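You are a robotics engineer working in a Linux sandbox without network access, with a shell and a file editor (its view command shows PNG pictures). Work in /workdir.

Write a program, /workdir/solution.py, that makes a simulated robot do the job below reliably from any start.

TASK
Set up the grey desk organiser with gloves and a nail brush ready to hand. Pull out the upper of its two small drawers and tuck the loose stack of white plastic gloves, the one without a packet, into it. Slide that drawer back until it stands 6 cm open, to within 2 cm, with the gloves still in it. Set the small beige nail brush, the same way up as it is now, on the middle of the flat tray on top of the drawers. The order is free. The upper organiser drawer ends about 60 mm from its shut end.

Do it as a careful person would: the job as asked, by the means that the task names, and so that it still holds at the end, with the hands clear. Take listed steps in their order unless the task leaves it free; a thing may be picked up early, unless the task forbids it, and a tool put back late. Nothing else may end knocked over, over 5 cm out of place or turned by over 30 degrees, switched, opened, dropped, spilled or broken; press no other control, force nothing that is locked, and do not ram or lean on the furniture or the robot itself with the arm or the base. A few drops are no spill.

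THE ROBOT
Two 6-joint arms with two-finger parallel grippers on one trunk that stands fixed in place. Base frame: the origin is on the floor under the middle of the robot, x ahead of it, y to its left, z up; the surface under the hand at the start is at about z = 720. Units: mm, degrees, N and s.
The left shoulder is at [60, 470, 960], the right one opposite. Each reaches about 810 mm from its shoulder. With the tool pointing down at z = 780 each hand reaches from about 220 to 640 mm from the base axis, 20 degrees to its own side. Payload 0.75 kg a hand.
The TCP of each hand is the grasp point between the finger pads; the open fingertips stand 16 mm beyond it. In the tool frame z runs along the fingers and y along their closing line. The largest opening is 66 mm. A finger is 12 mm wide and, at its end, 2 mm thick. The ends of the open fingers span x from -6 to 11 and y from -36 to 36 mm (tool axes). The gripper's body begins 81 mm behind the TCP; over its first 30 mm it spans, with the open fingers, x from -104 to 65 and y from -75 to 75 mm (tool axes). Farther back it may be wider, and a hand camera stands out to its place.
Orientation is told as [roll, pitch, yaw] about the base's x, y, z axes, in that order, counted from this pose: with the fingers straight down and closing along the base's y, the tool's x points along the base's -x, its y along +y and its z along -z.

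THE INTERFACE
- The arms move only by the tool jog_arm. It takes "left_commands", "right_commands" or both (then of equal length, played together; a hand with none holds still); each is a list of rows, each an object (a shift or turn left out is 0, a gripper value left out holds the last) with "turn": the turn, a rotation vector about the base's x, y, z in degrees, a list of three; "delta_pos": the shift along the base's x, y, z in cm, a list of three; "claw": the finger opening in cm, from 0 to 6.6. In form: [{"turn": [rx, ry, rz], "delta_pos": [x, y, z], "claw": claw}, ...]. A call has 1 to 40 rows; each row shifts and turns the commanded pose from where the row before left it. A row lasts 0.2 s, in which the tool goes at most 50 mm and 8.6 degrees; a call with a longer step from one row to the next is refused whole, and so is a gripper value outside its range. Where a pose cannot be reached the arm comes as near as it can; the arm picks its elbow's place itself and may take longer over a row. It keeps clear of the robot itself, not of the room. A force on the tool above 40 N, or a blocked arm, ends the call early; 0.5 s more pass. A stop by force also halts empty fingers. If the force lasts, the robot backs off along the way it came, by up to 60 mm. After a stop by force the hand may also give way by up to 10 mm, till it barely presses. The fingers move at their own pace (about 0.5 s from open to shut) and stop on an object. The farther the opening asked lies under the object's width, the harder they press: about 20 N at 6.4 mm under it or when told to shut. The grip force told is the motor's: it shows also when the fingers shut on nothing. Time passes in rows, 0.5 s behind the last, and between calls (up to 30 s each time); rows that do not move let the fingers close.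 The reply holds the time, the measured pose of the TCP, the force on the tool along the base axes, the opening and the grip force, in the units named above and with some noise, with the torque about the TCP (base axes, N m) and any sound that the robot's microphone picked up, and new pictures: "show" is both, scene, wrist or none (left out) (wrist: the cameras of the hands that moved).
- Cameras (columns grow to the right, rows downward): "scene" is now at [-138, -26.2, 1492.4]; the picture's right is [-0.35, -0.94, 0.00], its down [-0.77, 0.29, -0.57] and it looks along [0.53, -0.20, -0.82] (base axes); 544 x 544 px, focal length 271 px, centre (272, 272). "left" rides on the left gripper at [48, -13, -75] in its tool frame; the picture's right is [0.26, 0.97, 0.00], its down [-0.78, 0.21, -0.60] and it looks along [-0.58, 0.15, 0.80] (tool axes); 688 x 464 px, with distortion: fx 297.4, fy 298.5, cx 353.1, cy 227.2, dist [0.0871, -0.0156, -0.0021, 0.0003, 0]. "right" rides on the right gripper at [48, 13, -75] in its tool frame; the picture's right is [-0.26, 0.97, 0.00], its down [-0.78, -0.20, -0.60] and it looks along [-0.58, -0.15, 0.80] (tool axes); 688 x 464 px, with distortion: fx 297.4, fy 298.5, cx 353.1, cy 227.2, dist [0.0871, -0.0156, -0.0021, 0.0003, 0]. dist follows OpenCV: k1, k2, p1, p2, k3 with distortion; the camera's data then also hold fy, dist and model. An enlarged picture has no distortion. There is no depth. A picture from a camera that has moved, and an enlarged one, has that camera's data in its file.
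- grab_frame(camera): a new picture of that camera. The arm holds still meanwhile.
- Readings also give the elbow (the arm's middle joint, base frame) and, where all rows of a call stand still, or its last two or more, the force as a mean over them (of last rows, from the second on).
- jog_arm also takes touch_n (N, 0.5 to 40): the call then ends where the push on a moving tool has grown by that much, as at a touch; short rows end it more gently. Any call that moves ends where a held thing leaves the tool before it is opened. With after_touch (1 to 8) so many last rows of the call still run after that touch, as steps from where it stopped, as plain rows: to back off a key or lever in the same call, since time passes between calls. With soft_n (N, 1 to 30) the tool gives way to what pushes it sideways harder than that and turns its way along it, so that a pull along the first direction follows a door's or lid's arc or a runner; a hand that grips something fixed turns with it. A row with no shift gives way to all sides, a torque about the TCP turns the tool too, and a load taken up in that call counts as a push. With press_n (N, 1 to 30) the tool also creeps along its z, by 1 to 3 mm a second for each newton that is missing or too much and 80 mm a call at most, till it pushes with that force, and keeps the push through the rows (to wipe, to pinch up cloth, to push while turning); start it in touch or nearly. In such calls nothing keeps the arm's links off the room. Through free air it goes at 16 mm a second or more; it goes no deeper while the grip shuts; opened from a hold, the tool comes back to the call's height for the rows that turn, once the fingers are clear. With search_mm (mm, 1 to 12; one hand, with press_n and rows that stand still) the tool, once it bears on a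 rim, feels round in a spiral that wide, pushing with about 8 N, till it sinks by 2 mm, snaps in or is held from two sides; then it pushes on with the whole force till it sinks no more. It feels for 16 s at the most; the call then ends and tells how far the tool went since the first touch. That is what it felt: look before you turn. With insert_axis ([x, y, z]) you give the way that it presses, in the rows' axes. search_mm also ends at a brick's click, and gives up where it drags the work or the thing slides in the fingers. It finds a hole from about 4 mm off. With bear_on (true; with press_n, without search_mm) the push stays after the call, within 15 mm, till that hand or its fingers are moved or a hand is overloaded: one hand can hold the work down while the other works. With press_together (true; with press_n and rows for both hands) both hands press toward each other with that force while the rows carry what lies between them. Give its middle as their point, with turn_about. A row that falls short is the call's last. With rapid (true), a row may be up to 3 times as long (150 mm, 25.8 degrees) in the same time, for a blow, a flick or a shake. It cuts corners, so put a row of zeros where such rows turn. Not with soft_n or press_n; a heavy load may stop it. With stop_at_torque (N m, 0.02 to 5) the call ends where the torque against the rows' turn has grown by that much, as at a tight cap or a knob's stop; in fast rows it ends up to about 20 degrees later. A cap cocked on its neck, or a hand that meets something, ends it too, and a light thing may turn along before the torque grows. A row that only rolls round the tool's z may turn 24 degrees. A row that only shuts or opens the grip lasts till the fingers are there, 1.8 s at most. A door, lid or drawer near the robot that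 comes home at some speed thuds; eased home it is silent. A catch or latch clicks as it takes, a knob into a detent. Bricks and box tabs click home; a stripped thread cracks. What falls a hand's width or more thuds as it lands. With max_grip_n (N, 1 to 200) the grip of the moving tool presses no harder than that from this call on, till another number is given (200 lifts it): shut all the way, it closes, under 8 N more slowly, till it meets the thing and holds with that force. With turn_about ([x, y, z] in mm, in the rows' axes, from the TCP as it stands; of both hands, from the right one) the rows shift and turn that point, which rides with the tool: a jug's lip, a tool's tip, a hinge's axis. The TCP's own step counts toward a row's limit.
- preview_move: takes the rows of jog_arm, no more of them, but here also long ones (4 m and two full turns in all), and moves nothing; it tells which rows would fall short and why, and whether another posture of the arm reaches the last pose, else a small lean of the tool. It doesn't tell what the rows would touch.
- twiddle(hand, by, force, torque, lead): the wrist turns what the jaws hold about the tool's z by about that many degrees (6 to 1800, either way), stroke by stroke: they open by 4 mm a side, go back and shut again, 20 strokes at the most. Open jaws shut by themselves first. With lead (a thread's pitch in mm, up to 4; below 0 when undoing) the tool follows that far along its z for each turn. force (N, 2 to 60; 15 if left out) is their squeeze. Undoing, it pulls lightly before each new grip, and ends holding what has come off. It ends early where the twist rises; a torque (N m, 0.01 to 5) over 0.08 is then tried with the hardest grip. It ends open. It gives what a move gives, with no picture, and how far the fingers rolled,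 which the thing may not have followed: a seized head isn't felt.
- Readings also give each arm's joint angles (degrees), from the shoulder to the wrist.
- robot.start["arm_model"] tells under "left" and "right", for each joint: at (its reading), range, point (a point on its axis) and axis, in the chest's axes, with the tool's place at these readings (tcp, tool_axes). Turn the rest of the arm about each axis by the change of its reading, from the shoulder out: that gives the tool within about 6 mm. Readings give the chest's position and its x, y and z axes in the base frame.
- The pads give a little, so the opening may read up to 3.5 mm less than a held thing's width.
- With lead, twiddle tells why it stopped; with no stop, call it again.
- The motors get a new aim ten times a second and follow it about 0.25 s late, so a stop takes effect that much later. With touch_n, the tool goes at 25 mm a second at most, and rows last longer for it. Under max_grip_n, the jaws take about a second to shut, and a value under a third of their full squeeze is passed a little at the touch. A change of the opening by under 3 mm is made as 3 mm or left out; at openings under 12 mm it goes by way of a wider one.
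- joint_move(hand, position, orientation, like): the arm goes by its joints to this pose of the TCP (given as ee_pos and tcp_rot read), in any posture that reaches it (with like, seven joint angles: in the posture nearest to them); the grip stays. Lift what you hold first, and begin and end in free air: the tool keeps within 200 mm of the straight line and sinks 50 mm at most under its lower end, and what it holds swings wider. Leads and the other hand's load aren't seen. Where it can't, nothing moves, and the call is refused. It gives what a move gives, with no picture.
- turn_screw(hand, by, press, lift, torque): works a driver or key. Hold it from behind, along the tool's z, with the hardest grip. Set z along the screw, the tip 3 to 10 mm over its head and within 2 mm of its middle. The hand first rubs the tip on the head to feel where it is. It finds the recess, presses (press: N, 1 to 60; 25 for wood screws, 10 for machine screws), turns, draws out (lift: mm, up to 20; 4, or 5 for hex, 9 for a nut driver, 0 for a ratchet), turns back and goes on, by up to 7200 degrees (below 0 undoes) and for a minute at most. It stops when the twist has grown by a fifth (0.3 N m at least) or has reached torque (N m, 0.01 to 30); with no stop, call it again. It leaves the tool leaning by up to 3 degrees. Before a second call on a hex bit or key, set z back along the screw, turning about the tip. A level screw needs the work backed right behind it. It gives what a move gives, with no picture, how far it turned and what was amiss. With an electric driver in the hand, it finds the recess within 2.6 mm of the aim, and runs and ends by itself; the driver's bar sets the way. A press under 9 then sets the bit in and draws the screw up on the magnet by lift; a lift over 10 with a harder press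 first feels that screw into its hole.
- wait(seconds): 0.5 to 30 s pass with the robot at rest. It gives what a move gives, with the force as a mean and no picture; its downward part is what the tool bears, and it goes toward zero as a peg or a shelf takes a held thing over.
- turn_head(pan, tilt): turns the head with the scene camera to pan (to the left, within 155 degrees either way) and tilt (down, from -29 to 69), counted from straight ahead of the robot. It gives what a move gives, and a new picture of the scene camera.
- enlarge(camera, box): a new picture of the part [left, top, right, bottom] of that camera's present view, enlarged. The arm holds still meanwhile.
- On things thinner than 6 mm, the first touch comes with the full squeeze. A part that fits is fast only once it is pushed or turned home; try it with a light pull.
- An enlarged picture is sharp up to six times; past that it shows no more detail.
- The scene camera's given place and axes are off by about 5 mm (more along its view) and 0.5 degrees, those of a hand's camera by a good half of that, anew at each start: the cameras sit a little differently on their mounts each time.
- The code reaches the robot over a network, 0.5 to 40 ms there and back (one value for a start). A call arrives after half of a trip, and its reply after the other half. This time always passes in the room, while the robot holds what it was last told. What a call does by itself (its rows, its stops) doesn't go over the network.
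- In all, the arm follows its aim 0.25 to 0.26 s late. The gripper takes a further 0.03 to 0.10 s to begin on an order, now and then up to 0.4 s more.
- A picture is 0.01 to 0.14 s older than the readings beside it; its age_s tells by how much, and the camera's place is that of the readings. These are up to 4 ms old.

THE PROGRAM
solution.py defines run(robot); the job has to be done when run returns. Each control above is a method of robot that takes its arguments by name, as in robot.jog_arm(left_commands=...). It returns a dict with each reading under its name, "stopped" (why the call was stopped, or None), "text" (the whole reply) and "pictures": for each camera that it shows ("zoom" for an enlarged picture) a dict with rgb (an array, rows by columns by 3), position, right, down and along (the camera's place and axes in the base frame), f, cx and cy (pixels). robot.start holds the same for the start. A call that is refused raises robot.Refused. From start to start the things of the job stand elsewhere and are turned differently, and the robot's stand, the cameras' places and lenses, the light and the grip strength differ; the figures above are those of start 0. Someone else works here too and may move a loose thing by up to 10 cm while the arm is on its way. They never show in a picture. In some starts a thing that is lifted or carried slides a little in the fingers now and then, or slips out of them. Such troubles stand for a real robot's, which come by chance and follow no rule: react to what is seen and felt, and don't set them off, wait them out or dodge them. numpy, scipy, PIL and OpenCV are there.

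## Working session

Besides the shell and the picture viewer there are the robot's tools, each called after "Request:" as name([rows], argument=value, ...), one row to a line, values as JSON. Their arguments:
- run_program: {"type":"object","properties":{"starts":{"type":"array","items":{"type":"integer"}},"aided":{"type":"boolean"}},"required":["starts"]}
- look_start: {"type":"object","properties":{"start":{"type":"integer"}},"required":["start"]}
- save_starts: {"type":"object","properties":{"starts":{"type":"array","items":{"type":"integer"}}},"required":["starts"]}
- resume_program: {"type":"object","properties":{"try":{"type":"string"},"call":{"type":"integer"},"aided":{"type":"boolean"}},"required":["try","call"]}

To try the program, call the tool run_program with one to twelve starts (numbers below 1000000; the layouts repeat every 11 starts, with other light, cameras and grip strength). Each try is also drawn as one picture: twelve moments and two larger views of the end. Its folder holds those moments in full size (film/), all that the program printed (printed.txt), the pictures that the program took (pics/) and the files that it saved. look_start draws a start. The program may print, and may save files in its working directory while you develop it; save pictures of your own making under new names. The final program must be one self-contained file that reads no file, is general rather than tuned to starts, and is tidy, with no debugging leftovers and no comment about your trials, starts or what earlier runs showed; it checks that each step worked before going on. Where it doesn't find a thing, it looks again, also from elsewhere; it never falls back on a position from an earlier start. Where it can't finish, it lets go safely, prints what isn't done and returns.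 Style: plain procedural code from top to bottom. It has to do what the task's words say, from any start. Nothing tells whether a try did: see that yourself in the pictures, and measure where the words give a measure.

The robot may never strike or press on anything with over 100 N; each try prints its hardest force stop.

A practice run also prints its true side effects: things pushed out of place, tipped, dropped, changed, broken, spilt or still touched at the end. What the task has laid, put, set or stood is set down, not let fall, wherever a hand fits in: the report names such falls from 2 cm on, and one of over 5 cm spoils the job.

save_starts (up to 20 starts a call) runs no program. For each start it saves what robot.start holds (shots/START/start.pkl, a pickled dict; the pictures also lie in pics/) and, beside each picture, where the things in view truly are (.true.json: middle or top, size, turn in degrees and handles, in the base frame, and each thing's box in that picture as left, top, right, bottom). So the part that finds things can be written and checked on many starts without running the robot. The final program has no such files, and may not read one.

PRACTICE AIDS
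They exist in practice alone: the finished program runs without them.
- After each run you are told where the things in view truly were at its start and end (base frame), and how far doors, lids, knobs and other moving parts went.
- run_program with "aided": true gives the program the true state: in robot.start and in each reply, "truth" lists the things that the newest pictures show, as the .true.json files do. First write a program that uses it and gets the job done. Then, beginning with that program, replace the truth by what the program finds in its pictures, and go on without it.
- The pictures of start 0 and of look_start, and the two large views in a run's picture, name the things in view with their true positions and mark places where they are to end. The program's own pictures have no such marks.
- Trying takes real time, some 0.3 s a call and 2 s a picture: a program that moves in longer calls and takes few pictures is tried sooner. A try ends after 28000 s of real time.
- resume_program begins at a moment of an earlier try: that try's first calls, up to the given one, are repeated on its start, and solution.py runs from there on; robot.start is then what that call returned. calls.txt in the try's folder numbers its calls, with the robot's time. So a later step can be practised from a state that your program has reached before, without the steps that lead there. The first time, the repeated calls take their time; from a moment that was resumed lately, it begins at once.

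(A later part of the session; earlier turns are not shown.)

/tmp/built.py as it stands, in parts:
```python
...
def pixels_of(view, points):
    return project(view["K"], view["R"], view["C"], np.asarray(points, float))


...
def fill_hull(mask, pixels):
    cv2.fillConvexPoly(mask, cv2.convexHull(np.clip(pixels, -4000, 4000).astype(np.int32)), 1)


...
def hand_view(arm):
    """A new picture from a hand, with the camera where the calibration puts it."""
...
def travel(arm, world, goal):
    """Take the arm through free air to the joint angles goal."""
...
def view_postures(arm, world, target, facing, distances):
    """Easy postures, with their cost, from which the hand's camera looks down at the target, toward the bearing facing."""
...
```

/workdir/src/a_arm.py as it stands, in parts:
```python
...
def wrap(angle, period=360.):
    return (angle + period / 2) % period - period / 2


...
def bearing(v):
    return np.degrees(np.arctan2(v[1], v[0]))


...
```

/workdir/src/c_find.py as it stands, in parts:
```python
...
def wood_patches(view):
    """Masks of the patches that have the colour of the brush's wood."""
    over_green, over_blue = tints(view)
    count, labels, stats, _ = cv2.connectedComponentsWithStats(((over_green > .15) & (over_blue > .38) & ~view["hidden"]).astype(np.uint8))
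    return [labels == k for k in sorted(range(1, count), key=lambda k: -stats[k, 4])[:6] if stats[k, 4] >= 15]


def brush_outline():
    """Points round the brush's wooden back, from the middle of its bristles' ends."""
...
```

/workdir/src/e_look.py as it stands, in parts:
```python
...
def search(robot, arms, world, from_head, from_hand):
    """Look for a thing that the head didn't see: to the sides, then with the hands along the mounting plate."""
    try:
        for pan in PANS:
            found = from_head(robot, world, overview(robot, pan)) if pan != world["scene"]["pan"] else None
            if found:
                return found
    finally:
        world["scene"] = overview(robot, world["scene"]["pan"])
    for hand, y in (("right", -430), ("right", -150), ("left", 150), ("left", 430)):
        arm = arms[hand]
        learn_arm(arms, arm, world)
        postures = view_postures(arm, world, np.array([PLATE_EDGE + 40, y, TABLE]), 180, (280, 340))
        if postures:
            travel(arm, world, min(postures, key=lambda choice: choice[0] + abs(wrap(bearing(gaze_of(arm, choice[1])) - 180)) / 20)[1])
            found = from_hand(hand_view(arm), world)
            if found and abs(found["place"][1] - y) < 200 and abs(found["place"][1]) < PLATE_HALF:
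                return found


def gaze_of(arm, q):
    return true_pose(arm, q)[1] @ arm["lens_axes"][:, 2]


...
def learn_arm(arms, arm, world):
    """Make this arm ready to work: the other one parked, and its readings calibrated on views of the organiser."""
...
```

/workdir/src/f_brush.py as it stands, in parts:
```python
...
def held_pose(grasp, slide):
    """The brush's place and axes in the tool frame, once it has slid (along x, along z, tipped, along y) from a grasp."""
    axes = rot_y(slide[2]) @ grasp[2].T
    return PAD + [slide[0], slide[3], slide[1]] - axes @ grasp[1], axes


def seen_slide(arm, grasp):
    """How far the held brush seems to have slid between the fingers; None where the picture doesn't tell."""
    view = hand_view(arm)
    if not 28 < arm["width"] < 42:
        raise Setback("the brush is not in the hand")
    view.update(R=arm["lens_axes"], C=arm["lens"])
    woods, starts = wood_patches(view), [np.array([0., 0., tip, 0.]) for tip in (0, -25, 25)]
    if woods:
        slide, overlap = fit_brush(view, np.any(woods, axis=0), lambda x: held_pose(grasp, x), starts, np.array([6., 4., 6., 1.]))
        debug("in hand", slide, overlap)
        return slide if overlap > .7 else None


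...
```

```bash
cd /workdir; grep -h "Setback" runs/03[3-7]_*/out.txt runs/03[3-7]_*/printed.txt 2>/dev/null | sort | uniq -c | sort -rn; grep -l "Setback" runs/03[3-7]_*/out.txt runs/03[3-7]_*/printed.txt; cat dev/res.py; ls runs/037_start117
```

```text
     56 Setback: the left hand's views of the organiser don't agree
      2 Setback: the right arm was stopped: stopped in row 1 (right hand): the force on the tool passed its limit at 40 N (the readings are from after the stop); the commanded pose is now the measured one
      1 Setback: the right hand found nothing to bear on
      1 Setback: the left arm was stopped: stopped in row 8 (left hand): the held thing left the tool; the commanded pose is now the measured one
      1 Setback: the left arm was stopped: stopped in row 5 (left hand): the held thing left the tool; the commanded pose is now the measured one
      1 Setback: the left arm was stopped: stopped (left hand): the held thing left the tool; the commanded pose is now the measured one
      1 Setback: the left arm has no free way
      1 Setback: the brush is not where it was
runs/034_start61/out.txt
runs/034_start62/out.txt
runs/035_start69/out.txt
runs/035_start71/out.txt
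runs/037_start116/out.txt
runs/037_start127/out.txt
runs/036_start105/printed.txt
"""res.py dir... : the notable lines of each run (aided) """
import sys,re
for d in sys.argv[1:]:
    L=open(d+'/out.txt').read().splitlines(); tops=[]; F=[]
    for i,l in enumerate(L):
        if l.startswith('WORLD') and l.endswith('True'):
            m=re.search(r'loose\(\[.*?\] (\d+)',L[i+1]); tops.append(m and m.group(1))
        if l.startswith('closing'): F.append(round(float(l.split()[2])))
    print('==',d.split('/')[-1],L[-1][:100],'tops',*tops,'closing F',*F)
    for l in L:
        if l.startswith('Setback') or 'Error' in l: print('   ',l[:110])
calls.txt
film
film.png
fit01.png
fit02.png
fit03.png
fit04.png
fit05.png
fit06.png
fit07.png
fit08.png
fit09.png
fit10.png
fit11.png
out.txt
pics
printed.txt
solution.py
```

```bash
cd /workdir; grep -B6 -A3 "Setback" runs/034_start61/out.txt | cut -c1-220; echo; grep -B4 -A3 "Setback" runs/035_start71/out.txt | cut -c1-220; echo; grep -B4 -A3 Setback runs/034_start62/out.txt | cut -c1-220;  grep -h "brush from hand\|gloves from hand" runs/03[3-7]_*/out.txt | wc -l
```

```text
drag plan 6.77 right [215.3,-470.7,723.] [-0.5,0.,-0.87] [0.,1.,0.] [137.7,57.5,-0.]
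gloves from hand ([191.2,-477.7,723.] 5743.47 -117.09 0.93) [184.3,-477.5,723.]
gloves fill 28599 0.92 0.91
press 725.24 1.10
press 724.24 4.80
press 723.85 15.90
Setback: the right arm was stopped: stopped in row 1 (right hand): the force on the tool passed its limit at 40 N (the readings are from after the stop); the commanded pose is now the measured one
WORLD [524.5,-462.8,720.] -45.38 op 1.00 brush ([92.7,-1.3,106.] 133.60 0.91) gloves None False
    t 116.9 upper(0.00) nail ([582,-528,843] 135.00 0) loose([131,-478,723] 726.00 [143,-391,722,42,-477,722,143,-575,723,226,-472,722])
drag plan 8.14 right [216.,-468.9,723.] [-0.5,0.,-0.87] [0.,1.,0.] [137.8,57.9,-0.]

press -14.59 2.40
press -14.89 3.50
press -14.89 4.30
press -14.98 4.70
Setback: the right hand found nothing to bear on
WORLD [497.7,-180.3,720.] 0.15 op 1.00 brush ([96.1,-5.5,106.] 178.56 0.91) gloves ([329.,-382.,723.] 18452.96 -88.02) False
    t 97.8 upper(0.00) nail ([606,-192,843] 179.00 0) loose([329,-393,723] 726.00 [272,-326,722,270,-459,723,409,-449,723,389,-318,722])
lip plan 1.44 right [0.94,0.34,-0.03]

brush from hand {place:[573.8,249.4,720.] yaw:22.02 overlap:0.98} {place:[571.2,249.8,720.] yaw:22.03 overlap:0.94}
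brush from hand {place:[573.6,249.1,720.] yaw:21.78 overlap:0.99} {place:[573.8,249.4,720.] yaw:22.02 overlap:0.98}
gripped tip [565.,244.4,734.8] w 35.30 F [-6.4,4.8,5.4] q [35.,46.,99.,-99.,30.,-48.]
    T desk ([656,50,776] -90.00) upper(0.00) nail ([585,251,738] 12.00 4) loose([329,-143,723] 726.00 [272,-76,722,270,-209,723,409,-199,723,389,-68,722])
Setback: the left arm was stopped: stopped in row 5 (left hand): the held thing left the tool; the commanded pose is now the measured one
WORLD [555.2,135.9,720.] -0.23 op 2.00 brush ([18.6,106.8,0.] 9.52 0.92) gloves ([329.1,-141.4,723.] 18507.63 -87.90) False
    t 65.8 upper(0.00) nail ([584,247,737] 9.00 0) loose([329,-143,723] 726.00 [272,-76,722,270,-209,723,409,-199,723,389,-68,722])
brush plan 7.33 left [-22.,0.,25.] [0.74,0.,-0.67] {place:[647.2,135.5,826.] yaw:-0.23 cost:0.00}
brush from hand {place:[576.4,242.6,720.] yaw:8.90 overlap:0.97} {place:[574.2,242.6,720.] yaw:9.52 overlap:0.92}
brush from hand {place:[576.5,242.9,720.] yaw:9.32 overlap:0.98} {place:[576.4,242.6,720.] yaw:8.90 overlap:0.97}
gripped tip [566.5,238.2,736.1] w 35.00 F [-10.9,7.4,6.7] q [31.,45.,103.,-123.,23.,-37.]
    T desk ([656,50,776] -90.00) upper(0.00) nail ([582,240,737] -6.00 0) loose([329,-143,723] 726.00 [272,-76,722,270,-209,723,409,-199,723,389,-68,722])
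Setback: the left arm was stopped: stopped (left hand): the held thing left the tool; the commanded pose is now the measured one
WORLD [555.4,135.8,720.] -0.12 op 2.00 brush ([-27.,79.2,0.] 57.72 0.96) gloves ([329.1,-141.4,723.] 18507.21 -87.88) False
    t 103.1 upper(0.00) nail ([538,218,737] 58.00 0) loose([329,-143,723] 726.00 [272,-76,722,270,-209,723,409,-199,723,389,-68,722])
brush plan 4.64 left [22.,-0.,25.] [-0.59,0.,-0.81] {place:[647.4,135.6,826.] yaw:167.88 cost:0.23}
Setback: the left arm has no free way
WORLD [555.2,135.9,720.] -0.30 op 2.00 brush ([-27.1,78.9,0.] 57.72 0.96) gloves ([329.1,-141.4,723.] 18508.70 -87.88) False
    t 111.1 upper(0.00) nail ([538,218,737] 58.00 0) loose([329,-143,723] 726.00 [272,-76,722,270,-209,723,409,-199,723,389,-68,722])
brush plan 4.65 left [22.,-0.,25.] [-0.59,0.,-0.81] {place:[647.2,135.4,826.] yaw:167.70 cost:0.23}
105
```

```bash
cd /workdir; grep -B6 -A3 "not where it was" runs/03[3-7]_*/out.txt | cut -c1-240; cat runs/036_start105/printed.txt
```

```text
runs/035_start69/out.txt-    T desk ([550,-103,776] -90.00) upper(0.00) nail ([245,206,737] -19.00 0) loose([279,-393,723] 726.00 [222,-326,722,220,-459,723,359,-449,723,339,-318,722])
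runs/035_start69/out.txt-Setback: the left arm was stopped: stopped in row 8 (left hand): the held thing left the tool; the commanded pose is now the measured one
runs/035_start69/out.txt-WORLD [451.5,-8.,720.] 0.06 op 0.00 brush ([-203.5,216.1,0.] 164.06 0.98) gloves ([285.8,-387.2,723.] 17619.73 -88.44) False
runs/035_start69/out.txt-    t 70.9 upper(0.00) nail ([256,200,737] -16.00 0) loose([279,-393,723] 726.00 [222,-326,722,220,-459,723,359,-449,723,339,-318,722])
runs/035_start69/out.txt-brush plan 4.01 left [-22.,0.,25.] [0.74,0.,-0.67] {place:[543.5,-7.9,826.] yaw:-11.94 cost:0.23}
runs/035_start69/out.txt-brush from hand None {place:[247.7,207.9,720.] yaw:164.06 overlap:0.98}
runs/035_start69/out.txt:Setback: the brush is not where it was
runs/035_start69/out.txt-WORLD [451.2,-7.9,720.] 0.09 op 0.00 brush ([-203.1,216.2,0.] 164.07 0.97) gloves ([285.8,-387.2,723.] 17612.77 -88.42) False
runs/035_start69/out.txt-    t 87.1 upper(0.00) nail ([256,200,737] -16.00 0) loose([279,-393,723] 726.00 [222,-326,722,220,-459,723,359,-449,723,339,-318,722])
runs/035_start69/out.txt-brush plan 4.30 left [-22.,0.,25.] [0.59,0.,-0.81] {place:[543.2,-7.8,826.] yaw:-23.91 cost:0.92}
Setback: the right arm was stopped: stopped in row 1 (right hand): the force on the tool passed its limit at 40 N (the readings are from after the stop); the commanded pose is now the measured one
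Done.
```

```bash
cd /workdir; python - <<'E'
p='src/e_look.py'; s=open(p).read()
a=s.index('    for hand, y in (("right", -430)'); b=s.index('def gaze_of')
s=s[:a]+'''    for arm in sorted(arms.values(), key=lambda arm: np.linalg.norm(SHOULDER[arm["hand"]] - world["box"]["origin"])):
        learn_arm(arms, arm, world)
        for y in -SIDE[arm["hand"]] * np.array([430, 150]):
            postures = view_postures(arm, world, np.array([PLATE_EDGE + 40, y, TABLE]), 180, (280, 340))
            if postures:
                travel(arm, world, min(postures, key=lambda choice: choice[0] + abs(wrap(bearing(gaze_of(arm, choice[1])) - 180)) / 20)[1])
                found = from_hand(hand_view(arm), world)
                if found and found["place"][0] < PLATE_EDGE + 100 and abs(found["place"][1] - y) < 200 and abs(found["place"][1]) < PLATE_HALF:
                    return found
                arm["failed"].append(arm["goal"])


'''+s[b:]
open(p,'w').write(s)
p='src/f_brush.py'; s=open(p).read()
s=s.replace('''    woods, starts = wood_patches(view), [np.array([0., 0., tip, 0.]) for tip in (0, -25, 25)]
    if woods:
''','''    place, axes = held_pose(grasp, np.zeros(4))
    unmoved = np.zeros(view["grey"].shape, np.uint8)
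    fill_hull(unmoved, pixels_of(view, place + brush_outline() @ axes.T))
    woods, starts = [wood for wood in wood_patches(view) if unmoved[wood].mean() > .3], [np.array([0., 0., tip, 0.]) for tip in (0, -25, 25)]
    if woods:
''')
open(p,'w').write(s)
E
cat solution.py
```

```text
import sys; sys.path.insert(0,'/workdir/dev')
import core, contextlib, traceback
def run(robot):
    with open('out.txt','w',buffering=1) as f, contextlib.redirect_stdout(f):
        try: core.run(robot)
        except Exception: traceback.print_exc(file=f)
```

Request:
run_program(starts=[116,127,138], aided=true)

```text
start 116: the program ran to its end; ended at 251 s after 196 calls; force stops 0; side effects: none; picture: runs/038_start116/film.png
truly, at the start (base frame, mm): upper organiser drawer middle [578.0, -525.0, 789.0], slid to 0.0 (shut 0.0, open 145.0); nail brush middle [426.0, -303.0, 737.0], turned 138.0 degrees; top tray of the organiser top [582.0, -528.0, 826.0], turned -135.0 degrees; desk organiser middle [520.0, -590.0, 776.0], turned -135.0 degrees
truly, at the end (base frame, mm): upper organiser drawer middle [533.0, -481.0, 789.0], slid to 64.6 (shut 0.0, open 145.0); loose stack of plastic gloves middle [533.0, -464.0, 792.0], its own corners [[551.0, -436.0, 782.0], [458.0, -439.0, 797.0], [540.0, -544.0, 785.0], [594.0, -501.0, 788.0]], 76% lying open; upper drawer top [533.0, -481.0, 778.0], turned -135.0 degrees; nail brush middle [581.0, -530.0, 843.0], turned 135.0 degrees; top tray of the organiser top [582.0, -530.0, 826.0], turned -135.0 degrees
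truly, parts that move: upper organiser drawer slides from 0 (shut) to 145 (open) mm: 0 at the start, 0 to 145 on the way, 64.6 at the end; lower organiser drawer slides from 0 (shut) to 145 (open) mm: 0 at the start, 0 to 0 on the way, 0 at the end

start 127: the program ran to its end; ended at 325 s after 252 calls; force stops 0; side effects: none; picture: runs/038_start127/film.png
truly, at the start (base frame, mm): upper organiser drawer middle [578.0, -525.0, 789.0], slid to 0.0 (shut 0.0, open 145.0); loose stack of plastic gloves middle [132.0, -475.0, 723.0], its own corners [[139.0, -388.0, 722.0], [43.0, -479.0, 723.0], [149.0, -571.0, 723.0], [227.0, -465.0, 722.0]], 100% lying open; nail brush middle [426.0, -303.0, 737.0], turned 138.0 degrees; top tray of the organiser top [582.0, -528.0, 826.0], turned -135.0 degrees; glue stick middle [197.0, -935.0, 768.0], turned -115.0 degrees; pen middle [112.0, -904.0, 725.0], turned -139.0 degrees; pen middle [87.0, -886.0, 725.0], turned -129.0 degrees; marker pen middle [129.0, -936.0, 729.0], turned -132.0 degrees; lid middle [223.0, -1064.0, 810.0], turned -175.0 degrees; eraser middle [141.0, -983.0, 726.0], turned -143.0 degrees; antiseptic tube middle [173.0, -1029.0, 776.0], turned -165.0 degrees; pill bottle middle [223.0, -1064.0, 768.0], turned -175.0 degrees
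truly, at the end (base frame, mm): upper organiser drawer middle [533.0, -486.0, 789.0], slid to 59.3 (shut 0.0, open 145.0); loose stack of plastic gloves middle [463.0, -476.0, 788.0], its own corners [[400.0, -503.0, 723.0], [440.0, -455.0, 831.0], [445.0, -458.0, 808.0], [437.0, -446.0, 735.0]], 58% lying open; upper drawer top [534.0, -486.0, 778.0], turned -134.0 degrees; nail brush middle [581.0, -530.0, 843.0], turned 136.0 degrees; top tray of the organiser top [579.0, -530.0, 826.0], turned -134.0 degrees
truly, parts that move: upper organiser drawer slides from 0 (shut) to 145 (open) mm: 0 at the start, 0 to 143.7 on the way, 59.3 at the end; lower organiser drawer slides from 0 (shut) to 145 (open) mm: 0 at the start, 0 to 0.1 on the way, 0.1 at the end

start 138: the program ran to its end; ended at 327 s after 260 calls; force stops 1, the hardest at 40 N; side effects: none; picture: runs/038_start138/film.png
truly, at the start (base frame, mm): upper organiser drawer middle [578.0, -525.0, 789.0], slid to 0.0 (shut 0.0, open 145.0); nail brush middle [426.0, -303.0, 737.0], turned 138.0 degrees; top tray of the organiser top [582.0, -528.0, 826.0], turned -135.0 degrees; desk organiser middle [520.0, -590.0, 776.0], turned -135.0 degrees; lower organiser drawer middle [578.0, -525.0, 739.0], slid to 0.0 (shut 0.0, open 145.0)
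truly, at the end (base frame, mm): upper organiser drawer middle [536.0, -483.0, 789.0], slid to 58.9 (shut 0.0, open 145.0); loose stack of plastic gloves middle [527.0, -465.0, 790.0], its own corners [[519.0, -440.0, 784.0], [449.0, -456.0, 795.0], [542.0, -550.0, 786.0], [601.0, -486.0, 794.0]], 85% lying open; upper drawer top [537.0, -484.0, 778.0], turned -135.0 degrees; nail brush middle [583.0, -532.0, 843.0], turned 135.0 degrees; top tray of the organiser top [581.0, -529.0, 826.0], turned -135.0 degrees
truly, parts that move: upper organiser drawer slides from 0 (shut) to 145 (open) mm: 0 at the start, 0 to 143.2 on the way, 58.9 at the end; lower organiser drawer slides from 0 (shut) to 145 (open) mm: 0 at the start, 0 to 0.3 on the way, 0.3 at the end
```

```bash
cd /workdir; grep -v "^fit\|^calibrated" runs/038_start127/out.txt | cut -c1-230 | tail -75
```

```text
    T desk ([520,-590,776] -135.00) upper(0.00) nail ([584,-528,843] 135.00 0) loose([283,-389,725] 741.00 [277,-302,733,204,-411,722,333,-465,722,354,-378,726])
WORLD [522.6,-455.3,720.] -44.47 op 2.00 brush ([90.3,1.,106.] 135.66 0.92) gloves ([295.6,-391.1,723.] 15843.03 69.97) False
    t 123.2 upper(0.00) nail ([584,-528,843] 135.00 0) loose([274,-397,725] 741.00 [288,-308,729,192,-399,722,302,-486,723,359,-398,722])
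lip plan 0.75 right [0.98,-0.17,-0.03]
lip tip [520.8,-454.2,819.] w 1.90 F [-7.,-2.9,6.7] q [30.,50.,109.,-95.,83.,70.]
    T desk ([521,-591,776] -135.00) upper(-0.00) nail ([585,-529,843] 135.00 0) loose([274,-397,725] 741.00 [288,-308,729,192,-399,722,302,-486,723,359,-398,722])
pulled tip [483.4,-420.2,819.3] w 1.90 F [7.4,4.5,-14.7] q [37.,49.,112.,-88.,86.,71.]
    T desk ([519,-592,776] -135.00) upper(49.10) nail ([583,-529,843] 136.00 0) loose([274,-397,725] 741.00 [288,-308,729,192,-399,722,302,-486,723,359,-398,722])
WORLD [520.5,-455.1,720.] -44.43 op 48.00 brush ([92.6,-0.1,106.] 136.66 0.93) gloves ([295.6,-391.1,723.] 15843.32 70.03) False
    t 154.8 upper(48.70) nail ([583,-529,843] 136.00 0) loose([274,-397,725] 741.00 [288,-308,729,192,-399,722,302,-486,723,359,-398,722])
stroke plan 0.56 right [0.,0.,-1.] [-0.71,0.7,0.]
organiser share 129 0.99
organiser share 185 1.00
slid tip [426.5,-362.5,806.9] w 0.00 F [14.4,3.2,-5.5] q [15.,18.,115.,-0.,44.,61.]
    T desk ([519,-592,776] -135.00) upper(143.50) nail ([583,-529,843] 136.00 0) loose([274,-397,725] 741.00 [288,-308,729,192,-399,722,302,-486,723,359,-398,722])
WORLD [521.2,-455.2,720.] -44.55 op 142.00 brush ([92.,-1.1,106.] 135.58 0.91) gloves ([295.6,-391.1,723.] 15859.53 69.92) False
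    t 180.7 upper(143.70) nail ([583,-529,843] 136.00 0) loose([274,-397,725] 741.00 [288,-308,729,192,-399,722,302,-486,723,359,-398,722])
tuck plan 2.76 right 12 0 [-0.18,0.11,-0.98] [-0.53,-0.85,0.]
gloves from hand ([284.5,-386.4,723.] 18803.72 56.24) [295.6,-391.1,723.]
gloves fill 56327 0.98 0.96
press 4.10 8.50
pressed 3.70 14.00
closing 49.90 7.80 3.88
closing 31.90 7.00 3.73
closing 16.70 5.30 3.71
closing 3.10 5.90 3.71
pinched tip [294.4,-372.6,726.7] w 3.10 F [-4.4,-0.8,12.9] q [15.,21.,140.,19.,26.,-149.]
    T desk ([519,-592,776] -135.00) upper(143.70) nail ([583,-529,843] 136.00 0) loose([292,-377,725] 739.00 [303,-285,728,212,-377,728,321,-465,724,381,-369,722])
level way 11
over tip [466.2,-409.9,914.9] w 3.10 F [17.1,1.7,-1.3] q [4.,16.,95.,9.,75.,-133.]
    T desk ([519,-592,776] -135.00) upper(143.70) nail ([583,-529,843] 136.00 0) loose([437,-436,831] 926.00 [404,-470,733,414,-414,849,426,-392,840,406,-422,748])
organiser share 86 0.79
organiser share 159 0.92
inside tip [461.4,-415.2,794.1] w 3.10 F [15.5,0.9,-6.4] q [3.,27.,104.,10.,55.,-138.]
    T desk ([519,-592,776] -135.00) upper(143.70) nail ([583,-529,843] 136.00 0) loose([429,-445,788] 834.00 [390,-500,722,398,-429,830,417,-422,806,412,-423,732])
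at drawer 0.35 [1167] [-112.7,-72.]
WORLD [518.3,-457.3,720.] -43.64 op 142.00 brush ([92.3,0.9,106.] 137.45 0.93) gloves None True
    t 222.8 upper(143.40) nail ([581,-530,843] 136.00 0) loose([428,-447,787] 834.00 [387,-507,723,392,-437,827,416,-423,809,402,-430,729])
stroke plan 3.67 right [0.,0.,-1.] [0.69,0.72,0.]
organiser share 109 0.97
organiser share 144 0.98
slid tip [454.4,-362.5,793.6] w 0.00 F [-12.8,-4.2,2.4] q [15.,23.,110.,-0.,45.,150.]
    T desk ([518,-594,776] -134.00) upper(143.40) nail ([581,-530,843] 136.00 0) loose([430,-446,787] 834.00 [385,-505,723,394,-434,827,416,-425,808,403,-428,730])
at drawer 0.40 [1123] [-113.8,-71.3]
WORLD [518.4,-457.4,720.] -43.63 op 142.00 brush ([92.1,0.7,106.] 137.45 0.92) gloves None True
    t 252.7 upper(143.40) nail ([581,-530,843] 136.00 0) loose([430,-446,787] 834.00 [385,-505,723,394,-434,827,416,-425,809,403,-428,730])
Setback: no arm can reach the drawer
at drawer 0.40 [1123] [-113.8,-71.4]
WORLD [518.3,-457.5,720.] -43.68 op 142.00 brush ([91.7,1.2,106.] 137.41 0.92) gloves None True
    t 258.7 upper(143.40) nail ([581,-530,843] 136.00 0) loose([430,-446,787] 834.00 [385,-505,723,394,-434,827,416,-425,809,403,-428,730])
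Setback: no arm can reach the drawer
at drawer 0.40 [1124] [-113.9,-71.4]
WORLD [518.3,-457.5,720.] -43.66 op 142.00 brush ([92.1,0.3,106.] 138.92 0.93) gloves None True
    t 264.7 upper(143.40) nail ([581,-530,843] 136.00 0) loose([430,-446,787] 834.00 [385,-505,723,394,-434,827,416,-425,809,403,-428,730])
Setback: no arm can reach the drawer
at drawer 0.40 [1123] [-113.5,-71.4]
WORLD [518.2,-457.4,720.] -43.67 op 142.00 brush ([91.6,0.5,106.] 137.44 0.92) gloves None True
    t 270.7 upper(143.40) nail ([581,-530,843] 136.00 0) loose([430,-446,787] 834.00 [385,-505,723,394,-434,827,416,-425,809,403,-428,730])
stroke plan 3.67 right [0.,0.,-1.] [-0.72,0.69,0.]
organiser share 111 1.00
organiser share 156 0.99
slid tip [452.6,-361.2,795.] w 0.00 F [-11.6,-5.3,2.1] q [15.,23.,109.,-1.,45.,60.]
    T desk ([518,-594,776] -134.00) upper(143.40) nail ([581,-530,843] 136.00 0) loose([430,-446,786] 834.00 [385,-504,722,393,-434,827,416,-425,809,403,-428,729])
at drawer 0.40 [1112] [-114.,-71.2]
WORLD [518.1,-457.5,720.] -43.59 op 142.00 brush ([92.1,0.,106.] 138.51 0.92) gloves None True
    t 295.5 upper(143.40) nail ([581,-530,843] 136.00 0) loose([430,-446,786] 834.00 [385,-504,722,393,-434,827,416,-425,809,403,-428,729])
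stroke plan 0.56 right [0.,0.,-1.] [-0.72,0.69,0.]
organiser share 79 0.96
organiser share 145 0.96
slid tip [464.7,-405.2,807.9] w 0.00 F [-13.9,0.4,2.5] q [8.,22.,108.,0.,47.,52.]
    T desk ([518,-594,776] -134.00) upper(59.50) nail ([581,-530,843] 136.00 0) loose([463,-476,788] 836.00 [399,-500,723,441,-454,831,445,-458,808,438,-444,735])
at drawer 0.82 [1041] [-82.5,-69.2]
WORLD [517.8,-457.,720.] -43.53 op 59.00 brush ([92.5,0.5,106.] 137.45 0.92) gloves None True
    t 324.8 upper(59.30) nail ([581,-530,843] 136.00 0) loose([463,-476,788] 836.00 [400,-503,723,440,-455,831,445,-458,808,437,-446,735])
Not done: a part of the gloves hangs out of the drawer.
```

View /workdir/runs/038_start127/film.png

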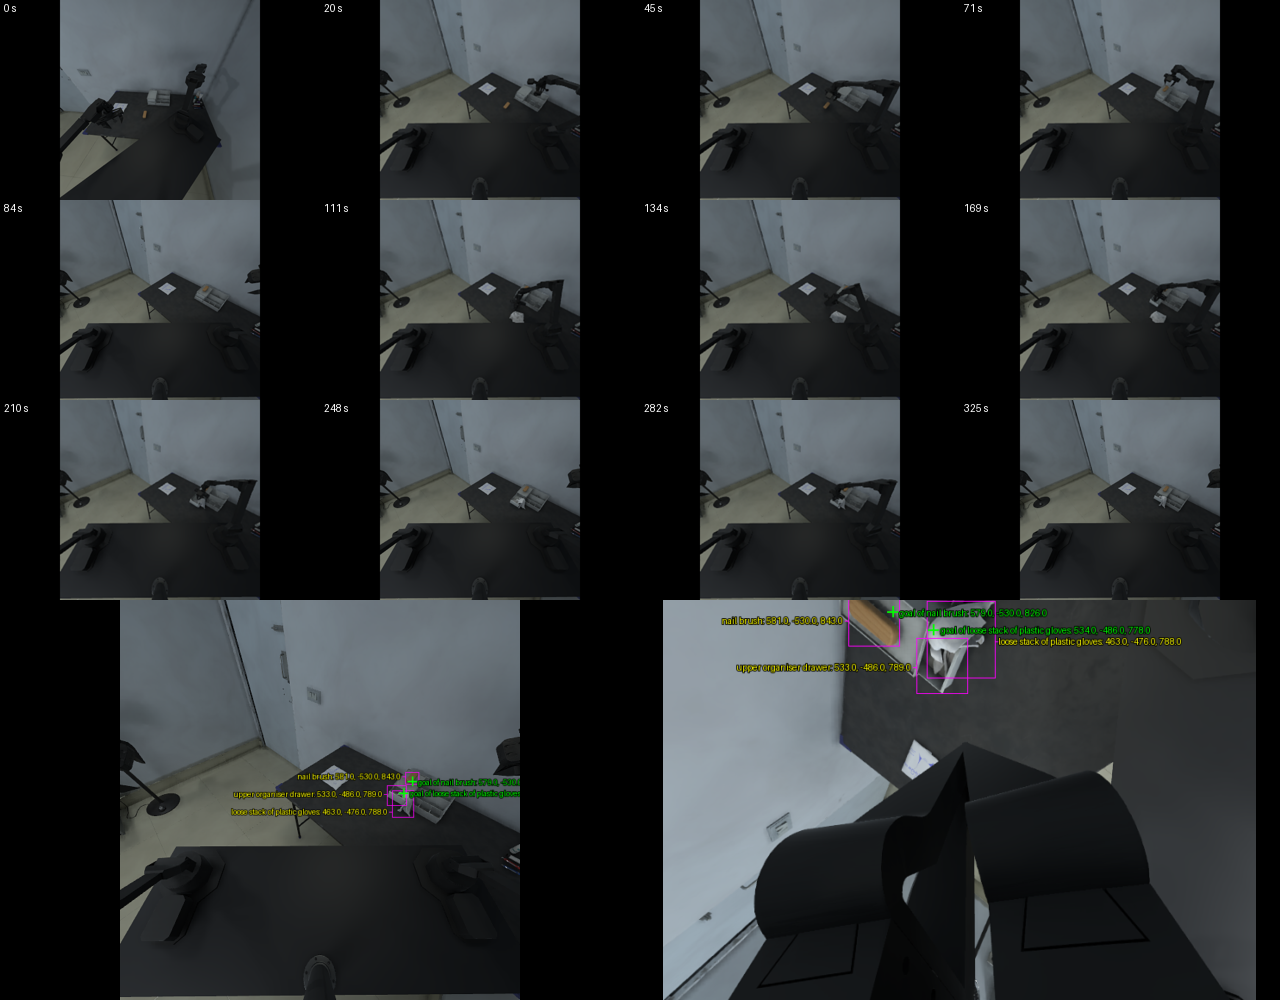

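```bash
cd /workdir; for d in runs/03[4578]_*; do echo -n "$(basename $d): "; grep "^pinched" $d/out.txt | awk '{printf "%s ", $5}'; grep -A1 "^over tip" $d/out.txt | grep -o "loose.*" | tr '\n' ' '; echo; done; grep -v "^fit\|^calibrated" runs/038_start127/out.txt | cut -c1-230 | sed -n 14,32p
```

```text
034_start58: 8.80 loose([389,-18,884] 928.00 [433,-30,816,445,19,901,314,-8,888,340,-35,820]) 
034_start61: 2.80 11.50 loose([471,-423,884] 937.00 [505,-468,816,538,-437,900,430,-367,878,430,-400,807]) 
034_start62: 9.50 6.50 loose([487,141,894] 933.00 [445,156,833,434,105,890,563,128,886,540,157,836]) 
034_start68: 11.40 loose([440,-127,894] 933.00 [485,-140,833,495,-94,897,368,-121,882,389,-146,837]) 
035_start59: 8.70 loose([389,-215,883] 929.00 [427,-225,806,442,-178,887,318,-215,889,332,-233,817]) 
035_start60: 7.40 loose([436,-193,884] 929.00 [485,-215,816,481,-151,898,363,-201,886,384,-190,812]) 
035_start63: 9.20 loose([395,-138,893] 932.00 [447,-153,838,428,-89,893,318,-135,892,344,-149,838]) 
035_start64: 8.90 loose([392,43,882] 926.00 [443,17,818,426,91,908,322,48,873,349,62,808]) 
035_start65: 8.60 loose([385,-21,889] 930.00 [417,-36,819,435,22,902,310,-16,899,332,-38,836]) 
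035_start66: 8.70 loose([393,-165,886] 931.00 [449,-179,821,444,-130,888,320,-158,884,342,-168,812]) 
035_start67: 7.90 7.20 loose([474,143,892] 928.00 [429,155,832,416,110,892,547,122,886,527,160,834]) 
035_start69: 8.00 loose([389,-14,857] 936.00 [443,-10,782,446,9,883,346,-50,881,337,-58,782]) 
035_start70: 9.60 loose([391,-210,894] 930.00 [443,-226,840,425,-164,896,315,-209,888,341,-215,838]) 
035_start71: 9.30 loose([442,-194,882] 930.00 [483,-211,807,493,-154,898,369,-196,889,389,-201,811]) 
037_start116: 
037_start117: 10.20 8.20 loose([484,152,900] 934.00 [430,174,859,427,115,904,554,133,883,533,181,851]) 
037_start118: 8.80 loose([393,-149,882] 927.00 [437,-170,812,432,-105,893,322,-153,879,348,-153,808]) 
037_start119: 8.00 loose([391,33,893] 932.00 [434,27,832,447,65,904,322,48,877,347,24,833]) 
037_start120: 10.30 loose([392,-23,894] 930.00 [438,-32,835,427,25,904,316,-20,892,347,-32,836]) 
037_start121: 9.00 loose([377,-154,884] 928.00 [327,-154,818,321,-188,895,448,-157,877,427,-134,813]) 
037_start122: 9.30 7.50 loose([475,148,900] 937.00 [411,159,863,439,100,900,555,141,888,511,161,838]) 
037_start123: 8.10 loose([429,-110,897] 934.00 [381,-102,840,371,-143,894,499,-127,884,484,-88,841]) 
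037_start124: 7.60 loose([392,-26,882] 929.00 [430,-50,813,433,18,895,323,-29,878,348,-20,809]) 
037_start125: 9.50 loose([391,-225,882] 927.00 [427,-239,805,441,-185,891,320,-220,882,339,-243,812]) 
037_start126: 8.80 loose([436,-201,884] 931.00 [474,-222,811,486,-161,888,367,-208,886,385,-208,816]) 
037_start127: 
038_start116: 3.90 8.10 loose([473,-404,896] 937.00 [449,-370,848,407,-373,897,483,-476,886,531,-422,854]) 
038_start127: 3.70 3.10 loose([437,-436,831] 926.00 [404,-470,733,414,-414,849,426,-392,840,406,-422,748]) 
038_start138: 6.60 8.20 loose([466,-400,898] 940.00 [440,-367,846,398,-384,897,499,-467,888,527,-418,857]) 
press 0.45 -0.70
press -2.15 -1.70
press -3.65 0.50
press -3.96 4.70
pressed -3.96 5.10
down tip [590.6,-520.8,835.4] w 35.00 F [5.,-0.7,11.1] q [-6.,39.,72.,-0.,67.,-141.]
    T desk ([520,-590,776] -135.00) upper(0.00) nail ([584,-528,843] 135.00 0)
WORLD [522.6,-455.2,720.] -44.46 op 2.00 brush ([90.4,0.1,106.] 136.74 0.92) gloves None False
    t 79.0 upper(0.00) nail ([584,-528,843] 135.00 0)
drag plan 7.05 right [212.1,-465.7,723.] [-0.48,0.13,-0.87] [0.26,0.97,0.] [142.4,91.6,-0.]
gloves from hand ([189.,-472.8,723.] 5924.03 -127.17) [183.7,-471.6,723.]
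gloves fill 24341 0.92 0.90
press 3.71 6.50
pressed 3.41 10.00
closing 50.20 11.10 3.31
closing 34.10 11.70 3.32
closing 18.00 12.50 3.32
closing 3.70 13.90 3.42
pinched tip [213.1,-466.6,726.5] w 3.70 F [-3.6,-0.8,20.6] q [-7.,27.,141.,5.,40.,4.]
```

```bash
cd /workdir; grep -v "^fit\|^calibrated" runs/038_start138/out.txt | cut -c1-230 | sed -n 14,62p
```

```text
press 0.05 0.00
press -1.35 0.70
press -3.34 0.10
press -4.36 1.30
press -4.56 1.80
pressed -4.77 6.40
down tip [593.3,-541.7,837.1] w 34.90 F [6.4,-1.2,10.7] q [-6.,39.,71.,-0.,68.,-141.]
    T desk ([520,-590,776] -135.00) upper(0.00) nail ([584,-531,843] 135.00 0)
WORLD [524.3,-470.6,720.] -45.21 op 2.00 brush ([97.4,1.,106.] 135.42 0.96) gloves None False
    t 75.3 upper(0.00) nail ([584,-531,843] 135.00 0)
drag plan 7.23 right [213.7,-483.2,723.] [-0.5,0.,-0.87] [0.,1.,0.] [138.4,72.7,-0.]
gloves from hand ([192.2,-485.5,723.] 5707.14 None) [181.5,-492.7,723.]
gloves fill 24247 0.90 0.92
press 2.67 0.00
pressed 1.97 13.80
closing 51.30 6.20 1.97
Setback: the right arm was stopped: stopped in row 2 (right hand): the held thing left the tool; the commanded pose is now the measured one
WORLD [524.2,-470.8,720.] -45.10 op 2.00 brush ([97.4,0.9,106.] 134.65 0.95) gloves None False
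    t 113.0 upper(0.00) nail ([584,-531,843] 135.00 0) loose([131,-478,723] 726.00 [144,-391,722,43,-476,722,142,-575,723,227,-474,722])
drag plan 9.73 right [214.6,-487.7,723.] [-0.5,0.,-0.87] [0.,1.,0.] [137.3,70.9,-0.]
gloves from hand ([192.,-488.8,723.] 5587.15 None) [182.4,-490.9,723.]
gloves fill 23550 0.88 0.91
press 3.39 -0.60
press 1.89 8.10
pressed 1.79 14.90
Setback: the right arm was stopped: stopped in row 1 (right hand): the force on the tool passed its limit at 40 N (the readings are from after the stop); the commanded pose is now the measured one
WORLD [524.3,-470.7,720.] -45.04 op 2.00 brush ([97.3,0.9,106.] 135.42 0.95) gloves None False
    t 148.6 upper(0.00) nail ([584,-531,843] 135.00 0) loose([131,-478,723] 726.00 [144,-391,722,42,-476,722,142,-575,723,227,-474,722])
drag plan 12.41 right [213.3,-489.5,723.] [-0.5,0.,-0.87] [0.,1.,0.] [138.7,74.9,-0.]
gloves from hand ([192.,-488.6,723.] 5563.88 None) [181.,-494.9,723.]
gloves fill 23797 0.89 0.91
press 2.23 -0.50
pressed 1.93 9.30
closing 51.90 10.70 1.84
closing 35.40 11.10 1.66
closing 19.90 12.30 1.68
closing 6.60 12.30 1.68
pinched tip [215.2,-489.3,724.7] w 6.60 F [0.9,0.6,20.4] q [-3.,27.,141.,-2.,40.,-0.]
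    T desk ([520,-590,776] -135.00) upper(0.00) nail ([584,-531,843] 135.00 0) loose([134,-481,724] 737.00 [155,-398,722,46,-476,722,144,-576,722,223,-478,729])
dragged tip [353.9,-414.,724.8] w 2.70 F [-10.5,-2.6,10.1] q [9.,38.,109.,5.,60.,6.]
    T desk ([520,-590,776] -135.00) upper(0.00) nail ([584,-531,843] 135.00 0) loose([276,-420,724] 736.00 [281,-337,722,189,-433,722,305,-511,722,362,-404,729])
WORLD [524.2,-470.7,720.] -45.12 op 2.00 brush ([97.1,1.,106.] 135.35 0.95) gloves ([292.5,-431.8,723.] 16911.97 -128.36) False
    t 198.2 upper(0.00) nail ([584,-531,843] 135.00 0) loose([275,-423,724] 733.00 [283,-338,722,187,-429,722,295,-518,723,367,-413,731])
lip plan 0.75 right [0.98,-0.17,-0.03]
lip tip [523.3,-469.4,819.] w 1.80 F [-4.8,0.3,6.4] q [30.,49.,110.,-95.,83.,70.]
    T desk ([520,-591,776] -135.00) upper(-0.00) nail ([585,-532,843] 135.00 0) loose([275,-423,724] 733.00 [283,-338,722,187,-429,722,295,-518,723,367,-413,731])
pulled tip [486.,-435.3,819.3] w 1.90 F [8.4,3.6,-15.1] q [37.,49.,112.,-88.,86.,71.]
    T desk ([519,-592,776] -135.00) upper(48.80) nail ([582,-532,843] 135.00 0) loose([275,-423,724] 733.00 [283,-338,722,187,-429,722,295,-518,723,367,-413,731])
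WORLD [522.1,-472.2,720.] -44.65 op 52.00 brush ([97.7,1.8,106.] 135.32 0.94) gloves ([292.5,-431.8,723.] 16915.21 -128.33) False
```

```bash
cd /workdir; cat dev/mont.py; grep -n "enlarge\|grab" runs/038_start127/calls.txt | sed -n 18,50p | cut -c1-120; ls runs/038_start127/pics | grep png | tr '\n' ' '
```

```text
import sys,cv2,numpy as np
# usage: mont.py out cols gamma scale files...
out=sys.argv[1];cols=int(sys.argv[2]);g=float(sys.argv[3]);sc=float(sys.argv[4]);fs=sys.argv[5:]
ims=[]
for f in fs:
    im=cv2.imread(f); im=(255*(im/255.)**g).astype(np.uint8)
    im=cv2.resize(im,None,fx=sc,fy=sc,interpolation=cv2.INTER_AREA if sc<1 else cv2.INTER_CUBIC)
    p=f.split('/'); cv2.putText(im,(p[-3]+' ' if len(p)>2 else '')+p[-1][:-4],(3,14),0,0.45,(0,255,255),1); ims.append(im)
H=max(i.shape[0] for i in ims);W=max(i.shape[1] for i in ims)
rows=(len(ims)+cols-1)//cols
M=np.zeros((rows*H,cols*W,3),np.uint8)
for k,i in enumerate(ims): M[k//cols*H:k//cols*H+i.shape[0],k%cols*W:k%cols*W+i.shape[1]]=i
cv2.imwrite(out,M)
75:75 94.2 s grab_frame
78:78 96.5 s grab_frame
87:87 106.6 s grab_frame
91:91 112.2 s grab_frame
97:97 119.2 s enlarge
98:98 121.9 s enlarge
99:99 122.1 s enlarge
107:107 131.1 s grab_frame
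115:115 139.8 s grab_frame
117:117 142.5 s grab_frame
125:125 150.8 s enlarge
126:126 153.5 s enlarge
127:127 153.7 s enlarge
133:133 160.9 s enlarge
136:136 167.9 s grab_frame
144:144 176.7 s enlarge
145:145 179.4 s enlarge
146:146 179.6 s enlarge
151:151 186.3 s grab_frame
154:154 188.9 s grab_frame
164:164 199.7 s grab_frame
168:168 206.2 s grab_frame
169:169 206.2 s enlarge
172:172 211.1 s grab_frame
177:177 218.4 s enlarge
178:178 221.0 s enlarge
186:186 231.0 s enlarge
190:190 236.8 s grab_frame
199:199 248.3 s enlarge
200:200 251.0 s enlarge
203:203 254.3 s enlarge
204:204 257.1 s enlarge
207:207 260.3 s enlarge
000_left.png 000_right.png 000_scene.png 007_scene.png 008_zoom.png 009_zoom.png 016_right.png 019_right.png 023_right.png 027_right.png 030_right.png 038_right.png 042_right.png 047_right.png 049_right.png 053_zoom.png 055_right.png 066_right.png 072_scene.png 073_zoom.png 074_zoom.png 076_scene.png 077_scene.png 078_scene.png 082_right.png 087_right.png 090_right.png 101_right.png 106_right.png 112_scene.png 113_zoom.png 114_zoom.png 115_zoom.png 124_right.png 133_right.png 136_right.png 143_scene.png 144_zoom.png 145_zoom.png 146_zoom.png 153_zoom.png 156_right.png 164_scene.png 165_zoom.png 166_zoom.png 167_zoom.png 173_right.png 176_right.png 187_right.png 191_right.png 192_zoom.png 196_right.png 200_scene.png 201_zoom.png 202_zoom.png 211_zoom.png 215_right.png 224_scene.png 225_zoom.png 226_zoom.png 228_scene.png 229_zoom.png 230_zoom.png 232_scene.png 233_zoom.png 234_zoom.png 236_scene.png 237_zoom.png 238_zoom.png 245_zoom.png 249_right.png 256_scene.png 257_zoom.png 258_zoom.png 265_zoom.png 270_right.png 277_scene.png 278_zoom.png 279_zoom.png 
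```

```bash
cd /workdir/runs/038_start127/pics; python /workdir/dev/mont.py /tmp/m.png 3 0.6 0.75 087_right.png 101_right.png 106_right.png 167_zoom.png 173_right.png 187_right.png 192_zoom.png 201_zoom.png 215_right.png
```

```text
(no output)
```

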